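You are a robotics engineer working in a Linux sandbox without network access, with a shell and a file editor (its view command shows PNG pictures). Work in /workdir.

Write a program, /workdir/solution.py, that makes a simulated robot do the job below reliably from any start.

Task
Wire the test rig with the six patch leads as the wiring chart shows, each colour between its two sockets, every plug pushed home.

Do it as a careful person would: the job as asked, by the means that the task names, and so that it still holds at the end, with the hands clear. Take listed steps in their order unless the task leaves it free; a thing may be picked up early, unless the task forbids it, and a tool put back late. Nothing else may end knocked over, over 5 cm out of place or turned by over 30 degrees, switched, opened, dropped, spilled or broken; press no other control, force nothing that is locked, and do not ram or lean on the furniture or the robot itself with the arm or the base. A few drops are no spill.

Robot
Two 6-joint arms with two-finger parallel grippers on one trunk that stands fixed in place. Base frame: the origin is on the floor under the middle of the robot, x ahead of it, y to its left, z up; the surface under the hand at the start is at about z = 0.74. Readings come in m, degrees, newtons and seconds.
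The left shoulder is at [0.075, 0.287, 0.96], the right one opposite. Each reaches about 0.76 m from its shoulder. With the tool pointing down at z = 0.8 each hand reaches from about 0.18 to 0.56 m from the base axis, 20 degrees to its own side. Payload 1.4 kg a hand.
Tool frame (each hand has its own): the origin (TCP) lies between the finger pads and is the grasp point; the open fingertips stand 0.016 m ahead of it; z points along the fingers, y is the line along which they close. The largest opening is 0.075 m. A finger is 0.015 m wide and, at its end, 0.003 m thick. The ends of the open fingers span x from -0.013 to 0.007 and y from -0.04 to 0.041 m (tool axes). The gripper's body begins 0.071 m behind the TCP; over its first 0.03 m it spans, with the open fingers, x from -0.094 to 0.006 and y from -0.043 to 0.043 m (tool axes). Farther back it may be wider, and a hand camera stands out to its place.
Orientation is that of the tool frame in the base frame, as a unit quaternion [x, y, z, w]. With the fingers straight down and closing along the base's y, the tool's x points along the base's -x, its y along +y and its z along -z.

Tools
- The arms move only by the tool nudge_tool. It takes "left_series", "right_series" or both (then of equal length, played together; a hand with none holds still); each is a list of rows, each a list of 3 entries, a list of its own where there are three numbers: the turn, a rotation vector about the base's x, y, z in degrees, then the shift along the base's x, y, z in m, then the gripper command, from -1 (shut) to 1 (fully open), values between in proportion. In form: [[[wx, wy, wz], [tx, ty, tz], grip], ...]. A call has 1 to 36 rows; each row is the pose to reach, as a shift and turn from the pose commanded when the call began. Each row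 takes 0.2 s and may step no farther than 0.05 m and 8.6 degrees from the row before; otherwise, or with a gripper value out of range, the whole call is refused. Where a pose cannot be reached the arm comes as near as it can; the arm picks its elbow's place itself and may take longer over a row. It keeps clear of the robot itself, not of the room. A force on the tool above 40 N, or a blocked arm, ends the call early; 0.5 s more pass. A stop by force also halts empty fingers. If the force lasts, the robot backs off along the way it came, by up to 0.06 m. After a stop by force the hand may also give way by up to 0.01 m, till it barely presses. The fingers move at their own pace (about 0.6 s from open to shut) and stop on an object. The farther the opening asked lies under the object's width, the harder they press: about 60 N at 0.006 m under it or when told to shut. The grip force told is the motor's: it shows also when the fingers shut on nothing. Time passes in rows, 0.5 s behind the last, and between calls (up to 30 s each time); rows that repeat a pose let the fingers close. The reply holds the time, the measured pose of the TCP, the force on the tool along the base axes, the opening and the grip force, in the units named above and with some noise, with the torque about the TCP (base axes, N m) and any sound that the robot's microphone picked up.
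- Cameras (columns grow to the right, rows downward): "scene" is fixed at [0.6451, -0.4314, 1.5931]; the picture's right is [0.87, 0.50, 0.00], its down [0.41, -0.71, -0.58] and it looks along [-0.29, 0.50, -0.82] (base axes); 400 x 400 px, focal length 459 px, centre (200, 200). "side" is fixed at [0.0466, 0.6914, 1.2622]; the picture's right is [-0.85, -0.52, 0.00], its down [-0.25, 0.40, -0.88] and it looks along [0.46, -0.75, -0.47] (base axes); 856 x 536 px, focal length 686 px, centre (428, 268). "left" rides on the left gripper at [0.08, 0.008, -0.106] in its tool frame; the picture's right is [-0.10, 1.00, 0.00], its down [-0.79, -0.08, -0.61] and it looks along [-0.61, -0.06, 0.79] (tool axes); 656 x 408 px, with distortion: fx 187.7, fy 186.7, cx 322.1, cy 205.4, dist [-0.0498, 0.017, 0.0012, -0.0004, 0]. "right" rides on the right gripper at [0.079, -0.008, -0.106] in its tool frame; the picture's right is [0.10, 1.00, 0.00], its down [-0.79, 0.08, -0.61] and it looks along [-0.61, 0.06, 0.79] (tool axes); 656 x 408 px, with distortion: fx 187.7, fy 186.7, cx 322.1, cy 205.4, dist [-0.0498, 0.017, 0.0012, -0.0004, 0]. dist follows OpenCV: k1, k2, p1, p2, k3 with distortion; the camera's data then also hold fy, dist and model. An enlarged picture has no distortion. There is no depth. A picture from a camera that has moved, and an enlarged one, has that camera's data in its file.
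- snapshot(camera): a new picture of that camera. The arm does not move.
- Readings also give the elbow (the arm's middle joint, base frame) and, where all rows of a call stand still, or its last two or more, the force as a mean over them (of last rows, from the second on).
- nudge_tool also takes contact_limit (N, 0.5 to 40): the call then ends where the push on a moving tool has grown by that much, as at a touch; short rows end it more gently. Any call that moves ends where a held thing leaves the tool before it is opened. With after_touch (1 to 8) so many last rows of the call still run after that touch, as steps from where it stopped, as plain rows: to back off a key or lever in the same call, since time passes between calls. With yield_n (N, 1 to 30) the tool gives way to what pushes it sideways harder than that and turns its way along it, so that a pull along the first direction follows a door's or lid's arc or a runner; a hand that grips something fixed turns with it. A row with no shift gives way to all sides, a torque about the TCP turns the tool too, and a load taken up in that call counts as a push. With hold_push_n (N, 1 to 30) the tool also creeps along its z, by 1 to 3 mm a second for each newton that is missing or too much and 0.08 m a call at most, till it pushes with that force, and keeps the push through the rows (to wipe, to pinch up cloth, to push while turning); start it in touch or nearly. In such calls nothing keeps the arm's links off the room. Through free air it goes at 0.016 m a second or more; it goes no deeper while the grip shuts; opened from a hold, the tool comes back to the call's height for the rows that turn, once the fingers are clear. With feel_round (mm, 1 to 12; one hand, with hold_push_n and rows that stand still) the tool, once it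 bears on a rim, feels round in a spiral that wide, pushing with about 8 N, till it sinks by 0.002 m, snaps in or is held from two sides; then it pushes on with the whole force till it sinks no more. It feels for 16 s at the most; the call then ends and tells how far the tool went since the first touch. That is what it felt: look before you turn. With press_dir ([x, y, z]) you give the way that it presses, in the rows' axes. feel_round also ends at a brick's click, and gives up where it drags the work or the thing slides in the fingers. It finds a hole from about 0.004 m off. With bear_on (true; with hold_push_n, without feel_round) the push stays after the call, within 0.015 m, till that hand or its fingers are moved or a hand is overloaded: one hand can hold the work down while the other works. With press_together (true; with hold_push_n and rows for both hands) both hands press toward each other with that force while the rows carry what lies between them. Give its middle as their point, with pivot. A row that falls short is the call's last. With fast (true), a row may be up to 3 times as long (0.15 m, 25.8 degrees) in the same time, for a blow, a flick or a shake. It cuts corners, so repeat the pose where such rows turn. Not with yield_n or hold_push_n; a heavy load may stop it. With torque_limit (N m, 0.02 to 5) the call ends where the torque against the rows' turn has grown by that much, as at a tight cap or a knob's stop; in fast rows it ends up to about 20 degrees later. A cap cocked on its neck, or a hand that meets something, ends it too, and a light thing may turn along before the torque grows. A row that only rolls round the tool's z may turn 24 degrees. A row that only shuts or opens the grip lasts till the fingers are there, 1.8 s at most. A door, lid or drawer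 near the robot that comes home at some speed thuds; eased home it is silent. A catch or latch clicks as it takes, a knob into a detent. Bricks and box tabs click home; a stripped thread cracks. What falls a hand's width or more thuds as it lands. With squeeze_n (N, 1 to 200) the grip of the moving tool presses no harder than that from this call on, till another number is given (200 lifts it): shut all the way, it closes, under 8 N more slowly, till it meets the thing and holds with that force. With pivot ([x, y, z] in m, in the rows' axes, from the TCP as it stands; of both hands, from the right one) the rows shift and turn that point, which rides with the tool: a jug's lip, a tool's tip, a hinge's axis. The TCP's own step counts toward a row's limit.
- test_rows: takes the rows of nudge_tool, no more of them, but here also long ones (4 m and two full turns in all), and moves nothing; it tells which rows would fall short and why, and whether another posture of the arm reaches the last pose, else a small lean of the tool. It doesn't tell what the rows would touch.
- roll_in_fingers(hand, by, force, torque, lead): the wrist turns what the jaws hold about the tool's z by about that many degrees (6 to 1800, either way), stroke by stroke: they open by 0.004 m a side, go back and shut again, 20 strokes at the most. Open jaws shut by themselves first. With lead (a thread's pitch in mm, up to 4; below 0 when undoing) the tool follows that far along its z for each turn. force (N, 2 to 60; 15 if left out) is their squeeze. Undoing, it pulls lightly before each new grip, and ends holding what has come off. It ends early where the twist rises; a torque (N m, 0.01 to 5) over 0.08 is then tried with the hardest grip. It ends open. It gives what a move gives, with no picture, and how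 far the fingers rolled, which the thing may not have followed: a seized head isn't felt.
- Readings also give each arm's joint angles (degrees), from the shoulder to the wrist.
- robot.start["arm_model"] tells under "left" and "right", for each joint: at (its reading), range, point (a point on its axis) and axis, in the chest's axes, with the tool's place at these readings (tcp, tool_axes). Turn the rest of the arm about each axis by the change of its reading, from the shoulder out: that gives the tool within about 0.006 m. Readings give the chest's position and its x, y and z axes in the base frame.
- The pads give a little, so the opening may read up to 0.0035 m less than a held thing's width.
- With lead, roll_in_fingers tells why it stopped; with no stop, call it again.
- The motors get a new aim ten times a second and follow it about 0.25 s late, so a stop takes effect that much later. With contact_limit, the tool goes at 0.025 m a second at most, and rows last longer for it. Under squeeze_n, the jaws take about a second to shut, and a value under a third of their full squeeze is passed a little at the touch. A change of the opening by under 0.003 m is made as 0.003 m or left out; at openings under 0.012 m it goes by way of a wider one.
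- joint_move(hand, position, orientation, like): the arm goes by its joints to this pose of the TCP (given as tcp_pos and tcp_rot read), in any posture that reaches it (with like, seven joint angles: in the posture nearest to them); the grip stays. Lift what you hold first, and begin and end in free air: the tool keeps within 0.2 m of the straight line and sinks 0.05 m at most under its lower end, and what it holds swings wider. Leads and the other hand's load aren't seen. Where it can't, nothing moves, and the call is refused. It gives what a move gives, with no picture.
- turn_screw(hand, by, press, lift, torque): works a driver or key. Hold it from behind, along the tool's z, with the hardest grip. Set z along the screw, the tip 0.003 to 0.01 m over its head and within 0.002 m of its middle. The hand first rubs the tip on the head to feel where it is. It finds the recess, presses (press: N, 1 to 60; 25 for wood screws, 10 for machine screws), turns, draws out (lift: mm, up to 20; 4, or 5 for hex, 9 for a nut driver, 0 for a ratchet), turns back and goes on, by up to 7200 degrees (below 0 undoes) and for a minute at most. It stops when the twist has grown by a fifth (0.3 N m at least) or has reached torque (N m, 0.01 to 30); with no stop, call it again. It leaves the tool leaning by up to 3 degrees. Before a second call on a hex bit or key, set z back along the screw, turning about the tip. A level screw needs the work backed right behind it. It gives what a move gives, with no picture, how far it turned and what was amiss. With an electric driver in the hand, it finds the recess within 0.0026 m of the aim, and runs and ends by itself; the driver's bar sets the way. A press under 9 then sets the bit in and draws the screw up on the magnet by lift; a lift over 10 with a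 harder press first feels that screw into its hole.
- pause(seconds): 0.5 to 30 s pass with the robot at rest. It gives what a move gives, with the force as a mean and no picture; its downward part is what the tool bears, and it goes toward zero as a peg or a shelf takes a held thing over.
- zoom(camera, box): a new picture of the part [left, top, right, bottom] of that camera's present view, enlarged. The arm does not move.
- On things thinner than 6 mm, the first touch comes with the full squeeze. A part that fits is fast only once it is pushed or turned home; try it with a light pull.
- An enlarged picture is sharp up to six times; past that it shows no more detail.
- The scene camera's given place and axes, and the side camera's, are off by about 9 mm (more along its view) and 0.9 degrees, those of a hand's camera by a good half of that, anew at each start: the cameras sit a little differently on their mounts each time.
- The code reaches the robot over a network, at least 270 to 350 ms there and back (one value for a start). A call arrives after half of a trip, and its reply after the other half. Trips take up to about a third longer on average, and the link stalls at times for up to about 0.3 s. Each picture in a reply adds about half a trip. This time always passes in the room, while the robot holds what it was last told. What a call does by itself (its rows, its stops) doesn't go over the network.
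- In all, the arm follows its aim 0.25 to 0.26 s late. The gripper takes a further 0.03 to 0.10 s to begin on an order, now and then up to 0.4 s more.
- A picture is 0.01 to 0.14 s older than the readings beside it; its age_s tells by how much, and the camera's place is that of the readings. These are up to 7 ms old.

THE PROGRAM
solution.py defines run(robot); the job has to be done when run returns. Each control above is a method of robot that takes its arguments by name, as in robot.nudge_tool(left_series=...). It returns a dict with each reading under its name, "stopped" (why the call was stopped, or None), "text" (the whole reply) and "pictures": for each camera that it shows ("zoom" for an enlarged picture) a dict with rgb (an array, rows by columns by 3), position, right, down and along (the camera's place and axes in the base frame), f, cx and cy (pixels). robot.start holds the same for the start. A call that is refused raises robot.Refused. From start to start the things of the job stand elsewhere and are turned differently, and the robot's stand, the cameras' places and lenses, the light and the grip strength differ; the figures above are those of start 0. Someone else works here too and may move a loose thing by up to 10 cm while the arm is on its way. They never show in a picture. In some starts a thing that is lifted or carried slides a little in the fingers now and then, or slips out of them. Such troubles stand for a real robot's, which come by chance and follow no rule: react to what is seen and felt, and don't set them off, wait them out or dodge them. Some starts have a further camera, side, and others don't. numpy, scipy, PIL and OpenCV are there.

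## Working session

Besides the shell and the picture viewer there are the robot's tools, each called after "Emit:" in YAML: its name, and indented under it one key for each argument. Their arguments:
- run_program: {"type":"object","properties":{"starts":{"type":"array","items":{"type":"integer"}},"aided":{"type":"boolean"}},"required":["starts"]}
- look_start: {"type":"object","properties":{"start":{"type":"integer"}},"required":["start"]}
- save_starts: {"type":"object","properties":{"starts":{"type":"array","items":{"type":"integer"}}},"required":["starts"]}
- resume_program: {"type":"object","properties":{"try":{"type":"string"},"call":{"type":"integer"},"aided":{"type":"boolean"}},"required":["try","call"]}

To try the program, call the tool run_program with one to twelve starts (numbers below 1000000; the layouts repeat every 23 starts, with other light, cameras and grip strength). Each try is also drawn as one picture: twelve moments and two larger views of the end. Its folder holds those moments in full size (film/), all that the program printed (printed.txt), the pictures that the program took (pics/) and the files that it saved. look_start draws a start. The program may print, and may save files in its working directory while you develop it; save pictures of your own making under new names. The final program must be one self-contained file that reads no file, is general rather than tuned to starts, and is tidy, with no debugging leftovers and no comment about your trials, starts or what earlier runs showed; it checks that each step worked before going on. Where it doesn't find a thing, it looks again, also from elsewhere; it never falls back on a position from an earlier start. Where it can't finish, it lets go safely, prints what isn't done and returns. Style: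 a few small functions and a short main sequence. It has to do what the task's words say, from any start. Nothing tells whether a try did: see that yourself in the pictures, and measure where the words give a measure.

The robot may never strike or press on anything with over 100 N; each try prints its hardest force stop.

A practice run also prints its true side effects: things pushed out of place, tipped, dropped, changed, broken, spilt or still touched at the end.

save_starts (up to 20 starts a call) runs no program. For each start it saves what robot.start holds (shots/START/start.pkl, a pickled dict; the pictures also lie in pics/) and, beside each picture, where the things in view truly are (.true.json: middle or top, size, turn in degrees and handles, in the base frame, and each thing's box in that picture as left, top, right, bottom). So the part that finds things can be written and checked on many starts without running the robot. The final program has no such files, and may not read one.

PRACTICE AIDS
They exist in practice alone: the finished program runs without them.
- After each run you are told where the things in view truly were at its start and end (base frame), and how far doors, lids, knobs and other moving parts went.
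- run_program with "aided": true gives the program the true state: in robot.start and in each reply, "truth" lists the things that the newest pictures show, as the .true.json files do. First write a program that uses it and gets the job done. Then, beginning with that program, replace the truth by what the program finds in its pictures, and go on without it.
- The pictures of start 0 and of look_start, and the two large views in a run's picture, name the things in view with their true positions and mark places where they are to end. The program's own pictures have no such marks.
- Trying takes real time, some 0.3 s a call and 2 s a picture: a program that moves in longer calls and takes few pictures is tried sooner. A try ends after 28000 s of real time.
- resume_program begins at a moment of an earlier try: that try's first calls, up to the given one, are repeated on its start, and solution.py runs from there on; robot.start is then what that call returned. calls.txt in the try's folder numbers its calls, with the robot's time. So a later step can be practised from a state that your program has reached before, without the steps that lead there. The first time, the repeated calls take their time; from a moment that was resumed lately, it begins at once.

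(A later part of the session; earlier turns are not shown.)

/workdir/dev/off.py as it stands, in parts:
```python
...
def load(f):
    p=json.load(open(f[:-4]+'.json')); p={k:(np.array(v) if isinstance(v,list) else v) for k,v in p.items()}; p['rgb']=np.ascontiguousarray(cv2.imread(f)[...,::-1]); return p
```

```bash
cd /workdir && ls && ls dev runs && cat dev/p1.py
```

```text
__pycache__
dev
pics
runs
shots
solution.py
start0
v
dev:
base.py
dbg.py
e2.py
e3.py
e4.py
e5.py
e6.py
e7.py
fit.py
ik.py
kin.py
kin2.py
last.sh
m1.py
mk.sh
mont.py
off.py
p1.py
pnp.pkl
rig.py
t1.py
t2.py
t3.py
t4.py
t5.py
t6.py

runs:
003_start0
004_start0
004_start23
005_start1
006_start0
007_start0
008_start0
009_start0
009_start2
009_start4
import itertools

import cv2
import numpy as np
from scipy.optimize import least_squares
from scipy.spatial.transform import Rotation

X, Y, Z = np.eye(3)
SIDE = {"left": 1, "right": -1}
OTHER = {"left": "right", "right": "left"}

# The arms: link lengths, the TCP as seen from the wrist, joint ranges and the joints' dead bands.
UPPER_ARM, FOREARM, WRIST, ELBOW_BEND = 0.264, 0.2523, 0.074, 13.77
LINKS = (0 * X, 0.02 * X, UPPER_ARM * Z, FOREARM * Z, WRIST * Z, 0 * X)
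HINGES = (Z, Y, Y, Y, -X, Z)
TOOL = np.array([0.044, 0.0, 0.1663])
JOINT_MIN = np.array([-148, -88, 25, -88, -88, -118])
JOINT_MAX = np.array([148, 118, 175, 88, 88, 118])
DEAD_BAND = np.array([0.25, 0.75, 0.5, 0.5, 0.3, 0.35])
BACKLASH = np.array([0.15, 0.05, 0.01, 0.03, 0.05, 0.045])
GEAR_GIVE = np.array([0.0, 0.045, 0.04, 0.53, 0.87, 0.0])
FULL_OPENING = 0.075

# What is unknown of an arm, with its usual size: joint zeros (degrees), the shift (mm) and turn
# (degrees) of the camera on its mount, and the shift and tilt of the arm's base.
ERROR_SPREAD = np.array([1.5, 0.6, 0.6, 1.5, 2.0, 1.5] + [4.0] * 3 + [0.35] * 3 + [0.7, 2.0, 0.7] + [0.4, 1.0, 0.01])

# The rig: its sockets in the plane of the box tops, x away from the robot and y to the left.
SOCKETS = {
    "supply +": (0.064, 0.178), "supply -": (0.064, 0.142), "monitor video": (0.064, 0.056),
    "speaker left": (0.064, -0.030), "speaker right": (0.064, -0.074),
    "ammeter in": (0.0, 0.178), "ammeter out": (0.0, 0.142), "5 V": (0.0, 0.078), "0 V": (0.0, 0.039),
    "video": (0.0, 0.0), "right": (0.0, -0.039), "left": (0.0, -0.078),
}
SOCKET_POINTS = np.array([(x, y, 0.0) for x, y in SOCKETS.values()])
RIG_MIDDLE = np.array([0.032, 0.05, 0.0])
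RIG_HEIGHT = 0.038
TABLE_GUESS = 0.74


# ---------------------------------------------------------------- geometry

def unit(v):
    return np.asarray(v, float) / np.linalg.norm(v)


def heading(degrees):
    return np.array([np.cos(np.radians(degrees)), np.sin(np.radians(degrees)), 0.0])


def turn(degrees):
    return Rotation.from_rotvec(degrees, degrees=True).as_matrix()


def turn_between(start, end):
    return Rotation.from_matrix(end @ start.T).as_rotvec(degrees=True)


def axes(x, z):
    return np.column_stack([x, np.cross(z, x), z])


def leaning(yaw, lean):
    """Tool axes with the camera's side toward yaw, the fingers tipped from straight down toward it by lean."""
    c, s = np.cos(np.radians(lean)), np.sin(np.radians(lean))
    return axes(c * heading(yaw) + s * Z, s * heading(yaw) - c * Z)


def arm_base(hand):
    return np.array([0.06, 0.3 * SIDE[hand], 0.96])


def inverse_kinematics(hand, place, rot):
    wrist = place - rot @ TOOL - arm_base(hand)
    swing = np.arctan2(wrist[1], wrist[0])
    out, side = heading(np.degrees(swing)), heading(np.degrees(swing) + 90)
    pitch = np.arctan2(rot[:, 2] @ out, -rot[2, 2]) - np.pi / 2
    u, v = wrist @ out - 0.02 - WRIST * np.cos(pitch), wrist[2] - WRIST * np.sin(pitch)
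    bend = np.arccos(np.clip((u * u + v * v - UPPER_ARM ** 2 - FOREARM ** 2) / (2 * UPPER_ARM * FOREARM), -1, 1))
    rise = np.arctan2(v, u) + np.arctan2(FOREARM * np.sin(bend), UPPER_ARM + FOREARM * np.cos(bend))
    unrolled = np.sin(pitch) * out - np.cos(pitch) * Z
    roll = np.arctan2(np.cross(unrolled, rot[:, 0]) @ rot[:, 2], unrolled @ rot[:, 0])
    angles = [swing, np.pi / 2 - rise, bend, rise - bend - pitch, np.arcsin(rot[:, 2] @ side), roll]
    return np.degrees(angles) + [0, 0, ELBOW_BEND, -ELBOW_BEND, 0, 0]


def chain(hand, joints):
    """The tool's place and axes, and each joint's place and axis, for one or many sets of joint angles."""
    angles = joints - np.array([0, 0, ELBOW_BEND, -ELBOW_BEND, 0, 0])
    place, rot, points, hinges = arm_base(hand) + 0 * angles[..., :3], np.eye(3), [], []
    for j, (link, hinge) in enumerate(zip(LINKS, HINGES)):
        place = place + rot @ link
        rot = rot @ turn(angles[..., j, None] * hinge)
        points.append(place)
        hinges.append(rot @ hinge)
    return place + rot @ TOOL, rot, np.stack(points, -2), np.stack(hinges, -2)


def forward_kinematics(hand, joints):
    return chain(hand, joints)[:2]


def sag(hand, joints):
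    """How far each joint gives under the arm's own weight, beyond what it reads."""
    place, rot, points, hinges = chain(hand, joints)
    masses = ((1.3, points[1:3].mean(axis=0), 1), (1.0, points[2:4].mean(axis=0), 2), (0.45, points[3], 2),
              (0.4, points[4], 3), (0.9, place + rot @ [-0.04, 0.0, -0.09], 5))
    torques = [np.sum(np.cross(middle - points, -9.8 * mass * Z) * hinges, axis=1) * (np.arange(6) <= last)
               for mass, middle, last in masses]
    return GEAR_GIVE * sum(torques)


def joint_margin(hand, place, rot):
    joints = inverse_kinematics(hand, place, rot)
    return min((joints - JOINT_MIN).min(), (JOINT_MAX - joints).min())


class View:
    """A picture with the place and axes of the camera that took it."""

    def __init__(self, picture, place=None, rot=None):
        self.picture, self.rgb, self.focal = picture, picture["rgb"], picture["f"]
        self.centre = np.array([picture["cx"], picture["cy"]]) - 0.5
        self.place = np.asarray(picture["position"]) if place is None else place
        self.rot = np.column_stack([picture["right"], picture["down"], picture["along"]]) if rot is None else rot

    def pixels(self, points):
        local = (points - self.place) @ self.rot
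        return self.centre + self.focal * local[..., :2] / np.maximum(local[..., 2:], 1e-3)

    def sample(self, image, points):
        at = self.pixels(points).astype(np.float32)
        return cv2.remap(image, at[..., 0], at[..., 1], cv2.INTER_LINEAR)


def grid(middle, half_x, half_y, step, rot=np.eye(3)):
    xs, ys = (np.arange(-round(h / step), round(h / step) + 1) * step for h in (half_x, half_y))
    return middle + xs[:, None, None] * rot[:, 0] + ys[None, :, None] * rot[:, 1]


# ---------------------------------------------------------------- finding the rig

def ring_match(view, points, step):
    """How much the picture looks like a socket's white ring at each point of a level grid."""
    radius = np.linalg.norm(grid(np.zeros(3), 0.009, 0.009, step), axis=2)
    ring = cv2.GaussianBlur(((radius > 0.0032) & (radius < 0.007)).astype(np.float32), (0, 0), 0.7)
    grey = view.sample(view.rgb, points).min(axis=2).astype(np.float32)
    return np.pad(cv2.matchTemplate(grey, ring, cv2.TM_CCOEFF_NORMED), len(ring) // 2)


def match_pattern(found):
    """Pairs (socket, found ring) of the largest set of rings that lies like the rig's sockets."""
    rings, sockets, best = found @ [1, 1j, 0], SOCKET_POINTS @ [1, 1j, 0], []
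    for i, j in itertools.combinations(range(len(sockets)), 2):
        if abs(sockets[j] - sockets[i]) < 0.1:
            continue
        scale = (rings[None] - rings[:, None]) / (sockets[j] - sockets[i])
        for a, b in np.argwhere(abs(scale - 1) < 0.45):
            gaps = abs((rings[a] + scale[a, b] * (sockets - sockets[i]))[:, None] - rings)
            pairs = [(k, gap.argmin()) for k, gap in enumerate(gaps) if gap.min() < 0.007]
            best = max(best, pairs, key=len)
    return best


def resect(view, points, pixels):
    """The view moved to where it shows the points at these pixels."""
    def moved(change):
        return View(view.picture, view.place + change[:3], turn(change[3:] * 100) @ view.rot)
    return moved(least_squares(lambda change: (moved(change).pixels(points) - pixels).ravel(), np.zeros(6),
                               loss="soft_l1", f_scale=0.1).x)


def ring_middle(view, near, rot=np.eye(3)):
    """The exact middle of the socket's ring near this point, and how well it matches."""
    step = 0.00025
    points = grid(near, 0.013, 0.013, step, rot)
    match = ring_match(view, points, step)
    i, j = np.clip(np.unravel_index(match.argmax(), match.shape), 1, len(match) - 2)
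    shift = [0.5 * (a - c) / min(a + c - 2 * b, -1e-6) for a, b, c in (match[i - 1:i + 2, j], match[i, j - 1:j + 2])]
    return points[i, j] + step * rot[:, :2] @ shift, match[i, j]


def view_in_rig(view, near):
    """The view with its place and axes in the rig's own frame, or None if too few sockets show."""
    points = grid(near, 0.2, 0.32, 0.001)
    match = ring_match(view, points, 0.001)
    found = points[(match == cv2.dilate(match, np.ones((11, 11)))) & (match > 0.6)]
    pairs = match_pattern(found)
    if len(pairs) < 8:
        return None
    sockets, rings = SOCKET_POINTS[[k for k, _ in pairs]], found[[k for _, k in pairs]]
    inside = View(view.picture, view.place - rings.mean(axis=0) + sockets.mean(axis=0), view.rot)
    inside = resect(inside, sockets, view.pixels(rings))
    middles, matches = map(np.array, zip(*(ring_middle(inside, socket) for socket in sockets)))
    clear = matches > 0.87
    if clear.sum() < 6 or np.ptp(sockets[clear, 0]) == 0:
        return None
    return resect(inside, sockets[clear], inside.pixels(middles[clear]))


# ---------------------------------------------------------------- the robot

class Arm:
    """One arm: what was last commanded and read, and the errors between its readings and its true pose."""

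    def __init__(self, name, start):
        self.name, self.lens = name, start["pictures"][name]
        self.reading, self.slack, self.errors = None, np.zeros(6), np.zeros(len(ERROR_SPREAD))
        self.read(start)
        self.command, self.opening = self.reading, self.width
        place, rot = forward_kinematics(name, self.reading)
        camera = View(self.lens)
        self.mount = rot.T @ (camera.place - place), rot.T @ camera.rot

    def read(self, reply):
        rot = Rotation.from_quat(reply[self.name + "_tcp_rot"]).as_matrix()
        reading = inverse_kinematics(self.name, np.array(reply[self.name + "_tcp_pos"]), rot)
        if self.reading is not None:
            self.slack = np.clip(self.slack + (reading - self.reading) / BACKLASH.clip(0.1), -1, 1)
        self.reading, self.width = reading, reply[self.name + "_grip_width"]

    def loaded(self, reading):
        return reading + sag(self.name, reading) - BACKLASH * self.slack

    def tool(self, joints, errors):
        place, rot = forward_kinematics(self.name, joints + errors[:6])
        base, tilt = arm_base(self.name), turn(errors[15:])
        return base + errors[12:15] / 1000 + (place - base) @ tilt.T, tilt @ rot

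    def camera(self, joints, errors):
        place, rot = self.tool(joints, errors)
        return place + rot @ (self.mount[0] + errors[6:9] / 1000), rot @ turn(errors[9:12]) @ self.mount[1]

    def pose(self):
        return self.tool(self.loaded(self.reading), self.errors)

    def joints_for(self, place, rot):
        """The readings at which the tool truly has this pose."""
        base, tilt = arm_base(self.name), turn(self.errors[15:])
        joints = inverse_kinematics(self.name, base + (place - base - self.errors[12:15] / 1000) @ tilt, tilt.T @ rot)
        return joints - self.errors[:6] - sag(self.name, joints)

    def joints_of(self, picture):
        camera = View(picture)
        rot = camera.rot @ self.mount[1].T
        return self.loaded(inverse_kinematics(self.name, camera.place - rot @ self.mount[0], rot))

    def row(self, joints, opening):
        (start, start_rot), (place, rot) = (forward_kinematics(self.name, q) for q in (self.command, joints))
        return [turn_between(start_rot, rot).tolist(), (place - start).tolist(), 2 * opening / FULL_OPENING - 1]

    def beyond(self, joints, start):
        """The command that overcomes the joints' friction on the way from start to these angles."""
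        return joints + np.clip(3 * (joints - start), -DEAD_BAND, DEAD_BAND)


class Bench:
    """The robot at the bench: moves, pictures, and the rig's place."""

    def __init__(self, robot):
        self.robot = robot
        self.arms = {name: Arm(name, robot.start) for name in SIDE}
        self.sightings, self.rig = [], None

    def play(self, paths, **options):
        """Runs the arms through lists of joint commands of equal length."""
        count = len(next(iter(paths.values())))
        for first in range(0, count, 36):
            parts = {self.arms[name]: path[first:first + 36] for name, path in paths.items()}
            series = {arm.name + "_series": [arm.row(q, arm.opening) for q in part] for arm, part in parts.items()}
            self.reply = self.robot.nudge_tool(**series, **options)
            for arm in self.arms.values():
                arm.read(self.reply)
            for arm, part in parts.items():
                arm.command = arm.reading if self.reply["stopped"] else part[-1]
            if self.reply["stopped"]:
                print("stopped:", self.reply["stopped"])
                return False
        return True

    def move(self, straight=False, step=0.035, **goals):
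        """Takes the named hands to their poses, in a straight line or by their joints."""
        for count in itertools.count(1):
            paths = {name: self.path(self.arms[name], *goal, count, straight) for name, goal in goals.items()}
            if all(self.gentle(self.arms[name], path, step) for name, path in paths.items()):
                return self.play(paths)

    @staticmethod
    def path(arm, place, rot, count, straight):
        parts = np.arange(1, count + 1) / count
        start, start_rot = arm.pose()
        if straight:
            twist = turn_between(start_rot, rot)
            way = [arm.joints_for(start + t * (place - start), turn(t * twist) @ start_rot) for t in parts]
        else:
            way = [arm.reading + t * (arm.joints_for(place, rot) - arm.reading) for t in parts]
        lead, last_lead = arm.command - arm.reading, arm.beyond(way[-1], ([arm.reading] + way)[-2]) - way[-1]
        return [q + last_lead + (lead - last_lead) * max(0, 1 - 2 * t) for q, t in zip(way, parts)]

    @staticmethod
    def gentle(arm, path, step):
        poses = [forward_kinematics(arm.name, q) for q in [arm.command] + path]
        return all(np.linalg.norm(b[0] - a[0]) <= step and np.linalg.norm(turn_between(a[1], b[1])) <= 8
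                   for a, b in zip(poses, poses[1:]))

    def grip(self, name, opening, **options):
        arm = self.arms[name]
        arm.opening = opening
        self.play({name: [arm.command] * 2}, **options)
        return arm.width

    def look(self, name, point, half):
        """An enlarged picture from a hand's camera, reaching this far to each side of the point."""
        arm = self.arms[name]
        whole = View(arm.lens, *arm.camera(arm.loaded(arm.reading), arm.errors))
        size = np.array(whole.rgb.shape[1::-1])
        reach = np.clip(whole.focal * half / max((point - whole.place) @ whole.rot[:, 2], 0.05), 34, size[1] / 2)
        middle = np.clip(whole.pixels(point), reach, size - reach)
        box = np.round([*(middle - reach), *(middle + reach)]).astype(int).tolist()
        picture = self.robot.zoom(camera=name, box=box)["pictures"]["zoom"]
        return View(picture, *arm.camera(arm.joints_of(picture), arm.errors))

    def from_rig(self, points):
        return points @ turn(self.rig[3] * Z).T + self.rig[:3]

    def sight_rig(self, name, near, half):
        view = view_in_rig(self.look(name, near, half), near)
        if view is None:
            return False
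        arm = self.arms[name]
        joints = arm.joints_of(view.picture)
        self.sightings.append((arm, joints, view.place, view.rot))
        if self.rig is None:
            place, rot = arm.camera(joints, arm.errors)
            yaw = turn_between(view.rot, rot)[2]
            self.rig = np.r_[place - rot @ view.rot.T @ view.place, yaw]
        return True

    def calibrate(self):
        """Fits the rig's place and both arms' errors to all sightings of the rig."""
        seen = {arm: [np.array(column) for column in zip(*(s[1:] for s in self.sightings if s[0] is arm))]
                for arm in self.arms.values()}

        def misfit(values):
            rig_rot, parts = turn(values[3] * Z), []
            for (arm, columns), errors in zip(seen.items(), values[4:].reshape(2, -1)):
                parts.append(errors / ERROR_SPREAD)
                if columns:
                    joints, seen_place, seen_rot = columns
                    place, rot = arm.camera(joints, errors)
                    gap = place + 0.13 * rot[..., 2] - (seen_place + 0.13 * seen_rot[..., 2]) @ rig_rot.T - values[:3]
                    twist = Rotation.from_matrix(rot @ np.swapaxes(rig_rot @ seen_rot, 1, 2)).as_rotvec(degrees=True)
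                    parts += [np.arcsinh(gap.ravel() / 0.0008) * 2, np.arcsinh(twist.ravel() / 0.14) * 2]
            return np.concatenate(parts + [[(values[2] - TABLE_GUESS - RIG_HEIGHT) / 0.002]])

        fit = least_squares(misfit, np.concatenate([self.rig] + [arm.errors for arm in seen]), method="lm")
        self.rig = fit.x[:4]
        for arm, errors in zip(seen, fit.x[4:].reshape(2, -1)):
            arm.errors = errors
        return np.sqrt(np.mean(fit.fun ** 2))


def parked(name):
    return np.array([0.3, 0.32 * SIDE[name], 0.98]), leaning(180, 0)


def looking_at(point, rot, distance):
    """The tool's pose that has the point in its camera's view, clear of the fingers."""
    return point - rot @ (np.array([0.08, 0.0, -0.106]) + distance * unit([-0.25, 0.0, 0.97])), rot


def survey_rig(bench):
    """Finds the rig, then looks at it from several sides with each hand to learn the arms' errors."""
    near = np.array([0.48, 0.03, TABLE_GUESS + RIG_HEIGHT])
    for name, side in SIDE.items():
        bench.grip(name, 0.0)
        bench.move(**{OTHER[name]: parked(OTHER[name])})
        for yaw, lean, distance in ((160, -20, 0.34), (190, -12, 0.25), (225, -25, 0.29), (170, -40, 0.28),
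                                    (135, -8, 0.24), (110, -30, 0.32), (85, 10, 0.27), (75, -30, 0.27),
                                    (120, -42, 0.25), (150, -20, 0.24)):
            pose = looking_at(near, leaning(180 + side * (yaw - 180), lean), distance)
            if joint_margin(name, *pose) > 4:
                bench.move(**{name: pose})
                if bench.sight_rig(name, near, 0.13 if bench.rig is not None else 0.22):
                    near = bench.from_rig(RIG_MIDDLE)
    return bench.calibrate()
```

```bash
cd /workdir && cat dev/dbg.py dev/mk.sh dev/last.sh dev/mont.py dev/off.py dev/e7.py
```

```text
import pickle, time
LOG=open('log.txt','w')
def log(*a):
    print(*[np.round(x,4).tolist() if isinstance(x,(np.ndarray,np.floating)) else x for x in a],file=LOG,flush=True)
def fixed(robot,cam,point,half):
    v=View(robot.start['pictures'][cam]) if cam in robot.start['pictures'] else View(robot.snapshot(camera=cam)['pictures'][cam])
    size=np.array(v.rgb.shape[1::-1]); r=np.clip(v.focal*half/((point-v.place)@v.rot[:,2]),20,size[1]/2); m=np.clip(v.pixels(point),r,size-r)
    return robot.zoom(camera=cam,box=np.round([*(m-r),*(m+r)]).astype(int).tolist())
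def state(b,name,tag=''):
    a=b.arms[name]; r=b.reply
    log(tag,r['time'],name,a.pose()[0],'F',r[name+'_force'],'T',r[name+'_ft_torque'],'w',a.width,r[name+'_grasp_force'],'cmd-q',(a.command-a.reading).round(2),r['stopped'] or '',[l for l in r['text'].split('\n') if not l.startswith(('left_','right_','chest','time','left joints','right joints'))] or '')
def keep(b,fn='bench.pkl'):
    pickle.dump(dict(rig=b.rig,arms={n:(a.errors,a.mount,a.command,a.opening) for n,a in b.arms.items()},sight=[(s[0].name,)+s[1:] for s in b.sightings]),open(fn,'wb'))
def restore(robot,fn):
    d=pickle.load(open(fn,'rb'))
    for n in ('left','right','side','scene'):
        robot.start.setdefault('pictures',{})[n]=robot.snapshot(camera=n)['pictures'][n]
    robot.start.update({k:v for k,v in robot.pause(seconds=0.5).items() if k!='pictures'})
    b=Bench(robot); b.rig=d['rig']; b.reply=robot.start
    for n,a in b.arms.items(): a.errors,a.mount,a.command,a.opening=d['arms'][n]
    b.sightings=[(b.arms[s[0]],)+s[1:] for s in d['sight']]
    return b
def true_plugs(reply,colour):
    out=[]
    for t in reply.get('truth',[]):
        if t['name']==colour+' plug':
            u=heading(t['yaw']-90); out.append((np.array(t['centre'])+0.009*u,u))
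    return out
def settle(b,name,place,rot,n=2):
    for _ in range(n): b.move(True,**{name:(place,rot)})
def tr(b,colour,tag='',name=None,cam='side'):
    r=b.robot.snapshot(camera=cam)
    ts=[t for t in r.get('truth',[]) if t['name']==colour+' plug']
    log('  truth',tag,[(t['centre'],t['yaw'],t.get('tilt')) for t in ts], b.arms[name].pose()[0] if name else '', b.arms[name].width if name else '')
#!/bin/bash
cd /workdir; cat "$@" > solution.py; python3 -m py_compile solution.py
#!/bin/bash
# last.sh N cols scale : log + montage of the last N zoom pictures of the newest run
cd /workdir; D=${D:-$(ls -td runs/*/ | head -1)}; echo $D; cat $D/log.txt; tail -1 $D/calls.txt; python3 dev/mont.py v/a.png $2 $3 $(ls $D/pics/*zoom.png | tail -$1)
import sys,cv2,numpy as np
out=sys.argv[1]; cols=int(sys.argv[2]); sc=float(sys.argv[3]); fs=sys.argv[4:]
ims=[cv2.imread(f) for f in fs]
ims=[cv2.resize(i,None,fx=sc,fy=sc,interpolation=cv2.INTER_AREA if sc<1 else cv2.INTER_CUBIC) for i in ims]
h=max(i.shape[0] for i in ims); w=max(i.shape[1] for i in ims)
rows=-(-len(ims)//cols); M=np.zeros((rows*h,cols*w,3),np.uint8)
for k,(i,f) in enumerate(zip(ims,fs)):
    i=i.copy(); cv2.putText(i,f.split('/')[-1][:-4],(4,14),0,0.45,(0,255,255),1)
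    M[k//cols*h:k//cols*h+i.shape[0],k%cols*w:k%cols*w+i.shape[1]]=i
cv2.imwrite(out,M)
import json,glob,sys,os,cv2,numpy as np,pickle
def load(f):
    p=json.load(open(f[:-4]+'.json')); p={k:(np.array(v) if isinstance(v,list) else v) for k,v in p.items()}; p['rgb']=np.ascontiguousarray(cv2.imread(f)[...,::-1]); return p
def run(robot):
    b=Bench(robot); t=time.time(); rng=np.random.default_rng(3)
    log('fit',survey_rig(b),len(b.sightings),'rig',b.rig,time.time()-t)
    C=b.from_rig(RIG_MIDDLE); data=[]; fing=[]; tops=[]
    for name,sg in (('right',-1),('left',1)):
        b.move(**{name:parked(name)}); b.move(**{OTHER[name]:(np.array([0.25,-sg*0.45,0.97]),leaning(180,0))}); arm=b.arms[name]; k=0
        while k<30:
            p=np.array([rng.uniform(0.24,0.52),sg*rng.uniform(-0.1,0.38),rng.uniform(0.84,0.98)]); R=leaning(rng.uniform(0,360),rng.uniform(-45,40))
            R=turn(R[:,0]*rng.uniform(-25,25))@R
            if joint_margin(name,p,R)<6: continue
            cam=p+R@[0.08,0,-0.106]; d=R.T@(C-cam); dist=np.linalg.norm(d); d/=dist
            if dist>0.42 or dist<0.18 or cam[2]<0.88 or d[2]<0.55 or d[0]>0.08 or (d[0]<-0.35 and abs(d[1])<0.45): continue
            if (p+R@[-0.094,0,-0.07])[2]<0.84 or (p+R@[-0.094,0,-0.07])[0]>0.58 or cam[0]>0.56: continue
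            q=arm.joints_for(p,R)
            if min(min(forward_kinematics(name,arm.reading+s*(q-arm.reading))[0][2] for s in np.linspace(0,1,9)),1)<0.83: continue
            before=arm.reading.copy(); b.move(**{name:(p,R)}); k+=1
            if b.sight_rig(name,C,0.14): data.append((name,)+b.sightings[-1][1:]+(arm.command.copy(),arm.reading.copy(),before))
        b.move(**{name:(np.array([0.3,sg*0.2,0.83]),leaning(180,20))})
        for o in (0.0,0.03,0.075):
            b.grip(name,o); v=b.look(name,arm.pose()[0]+arm.pose()[1][:,2]*0.012,max(0.02,o*0.45)); fing.append((name,arm.width,v.picture,arm.mount))
        for col in ('yellow','black','white' if sg>0 else 'red'):
            f,u=true_plugs(robot.start,col)[0] if true_plugs(robot.start,col) else (None,None)
            if f is None: continue
            for yaw in (180,110,250):
                pose=looking_at(f,leaning(yaw,0),0.22)
                if joint_margin(name,*pose)>5:
                    b.move(**{name:pose}); v=b.look(name,f,0.05); tops.append((name,col,v.picture,true_plugs(robot.start,col),arm.command.copy(),arm.reading.copy()))
        b.grip(name,0.0)
    keep(b); pickle.dump((data,fing,tops),open('data.pkl','wb'))
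    log(len(data),time.time()-t)
```

View /workdir/start0/pics/000_side.png

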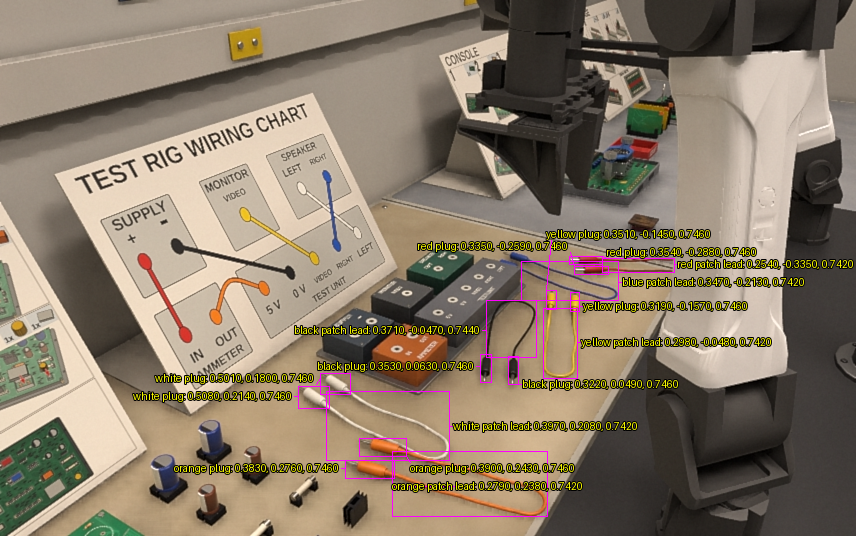

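```bash
cd /workdir && python3 dev/mont.py v/a.png 2 1.0 shots/0/pics/000_left.png shots/0/pics/000_right.png shots/0/pics/000_scene.png shots/5/pics/000_scene.png 2>&1; ls shots/0 shots/0/pics; cat runs/009_start0/log.txt; cat dev/ik.py; cat dev/e6.py | head -60
```

```text
shots/0:
pics
start.pkl

shots/0/pics:
000_left.json
000_left.png
000_left.true.json
000_right.json
000_right.png
000_right.true.json
000_scene.json
000_scene.png
000_scene.true.json
000_side.json
000_side.png
000_side.true.json
fit [0.9667, 1.3945, 1.0671, 0.9068, 0.3336, 0.8559] 12 rig [0.4421, -0.0626, 0.7767, -0.4491] 32.361791133880615
56 263.7947931289673
import numpy as np
Z=np.array([0,0,1.])
def ik(hand,p,R):
    s=1 if hand=='left' else -1
    x,z=R[:,0],R[:,2]
    W=p-0.044*x-0.1663*z-np.array([0.06,0.3*s,0.96])
    az=np.arctan2(W[1],W[0]); rad=np.array([np.cos(az),np.sin(az),0]); n=np.array([-rad[1],rad[0],0])
    a3=np.arctan2(z[2],z@rad); d3=np.cos(a3)*rad+np.sin(a3)*Z
    u,v=W@rad-0.02-0.074*np.cos(a3),W[2]-0.074*np.sin(a3)
    L1,L2=0.264,0.2523; D=np.hypot(u,v)
    c=(D*D-L1*L1-L2*L2)/(2*L1*L2)
    if abs(c)>1: return None
    b=np.arccos(c); a1=np.arctan2(v,u)+np.arctan2(L2*np.sin(b),L1+L2*np.cos(b)); a2=a1-b
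    x0=np.cross(n,d3); roll=np.arctan2(np.cross(x0,x)@z,x0@x)
    d=np.degrees
    return np.array([-s*d(az),90-d(a1),d(b)+13.77,(d(a2-a3)-13.77+180)%360-180,90+s*d(np.arcsin(z@n)),-s*d(roll)])
LO=np.array([-148,-88,25,-88,2,-118]);HI=np.array([173,118,175,88,178,118])
def margin(hand,p,R):
    q=ik(hand,np.array(p,float),R)
    return -99 if q is None else min((q-LO).min(),(HI-q).min())
def frame(yaw,lean):
    # tool x horizontally toward yaw when lean=0; lean>0 tips z toward +x side (camera goes up)
    u=np.array([np.cos(np.radians(yaw)),np.sin(np.radians(yaw)),0]);c,s=np.cos(np.radians(lean)),np.sin(np.radians(lean))
    z=-c*Z+s*u; x=c*u+s*Z
    return np.c_[x,np.cross(z,x),z]
def spans(ok,vals):
    out=[];st=None
    for v,o in zip(vals,ok):
        if o and st is None: st=v
        if not o and st is not None: out.append((st,pv));st=None
        pv=v
    if st is not None: out.append((st,pv))
    return ' '.join('%d..%d'%o for o in out) or '-'
if __name__=='__main__':
    print(ik('left',np.array([0.257,0.0903,1.0209]),frame(180,0)),ik('right',np.array([0.3139,-0.1129,0.993]),frame(180,0)))
    Y=np.arange(0,360,5)
    for lean,z in ((45,.748),(0,.75),(-25,.75),(-45,.80),(-25,.80)):
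        print('lean',lean,'camera-side yaw ranges, left hand')
        for x in (0.25,0.32,0.4,0.48,0.56,0.62):
            print(x,' | '.join('%-18s'%spans([margin('left',[x,y,z],frame(a,lean))>3 for a in Y],Y) for y in (0.35,0.2,0.1,0,-0.1,-0.2)))
def run(robot):
    b=Bench(robot); t=time.time()
    log('fit',survey_rig(b),len(b.sightings),'rig',b.rig,time.time()-t)
    keep(b)
    for back,sq in ((0.026,60),(0.026,8),(0.026,2),(0.037,8)):
        r=robot.snapshot(camera='side')
        f,u=min(true_plugs(r,'yellow'),key=lambda p:p[0][0])
        if u[1]>0: u=-u; f=f+0.018*u
        R=leaning(np.degrees(np.arctan2(-u[1],-u[0])),0); P=f-u*(back+0.003); P[2]=0.7585
        b.grip('right',0.03)
        b.move(right=(P+0.04*Z,R))
        settle(b,'right',P,R); state(b,'right',P)
        b.look('right',f,0.04)
        b.grip('right',0.0,squeeze_n=sq); state(b,'right','shut'); tr(b,'yellow',(back,sq),'right')
        for dz in (0.04,0.12):
            b.move(True,right=(P+dz*Z,R)); tr(b,'yellow',dz,'right')
        b.look('right',b.arms['right'].pose()[0],0.04); b.look('left',b.arms['right'].pose()[0],0.05)
        b.move(True,right=(P+0.025*Z,R)); b.move(True,right=(P+0.0*Z,R)); tr(b,'yellow','down','right')
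        b.grip('right',0.03,squeeze_n=200); b.move(True,right=(P+0.05*Z,R))
    log(time.time()-t)
```

View /workdir/v/a.png

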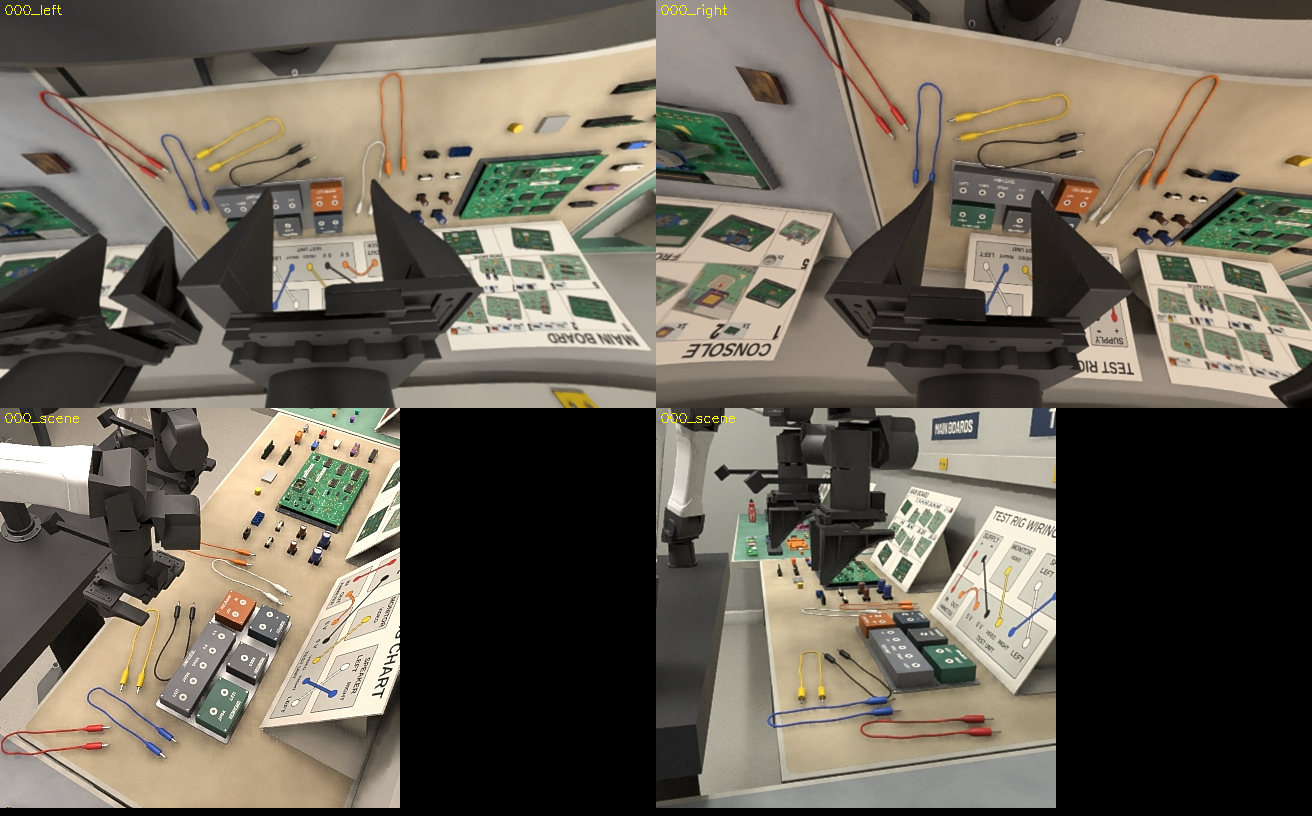

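```bash
cd /workdir && cat > dev/t7.py <<'E'
import pickle,cv2,numpy as np
ims=[]
for s in (0,2,4):
    data,fing,tops=pickle.load(open(f'runs/009_start{s}/data.pkl','rb'))
    seen=set()
    for t in tops:
        if t[1] in seen: continue
        seen.add(t[1]); ims.append(t[2]['rgb'][:,122:534])
    ims.append(fing[1][2]['rgb'][:,122:534])
print(len(ims))
while len(ims)%5: ims.append(ims[0]*0)
M=np.vstack([np.hstack(ims[i:i+5]) for i in range(0,len(ims),5)])
cv2.imwrite('v/a.png',cv2.resize(M[...,::-1],None,fx=0.8,fy=0.8,interpolation=cv2.INTER_AREA))
E
python3 dev/t7.py
```

```text
15
```

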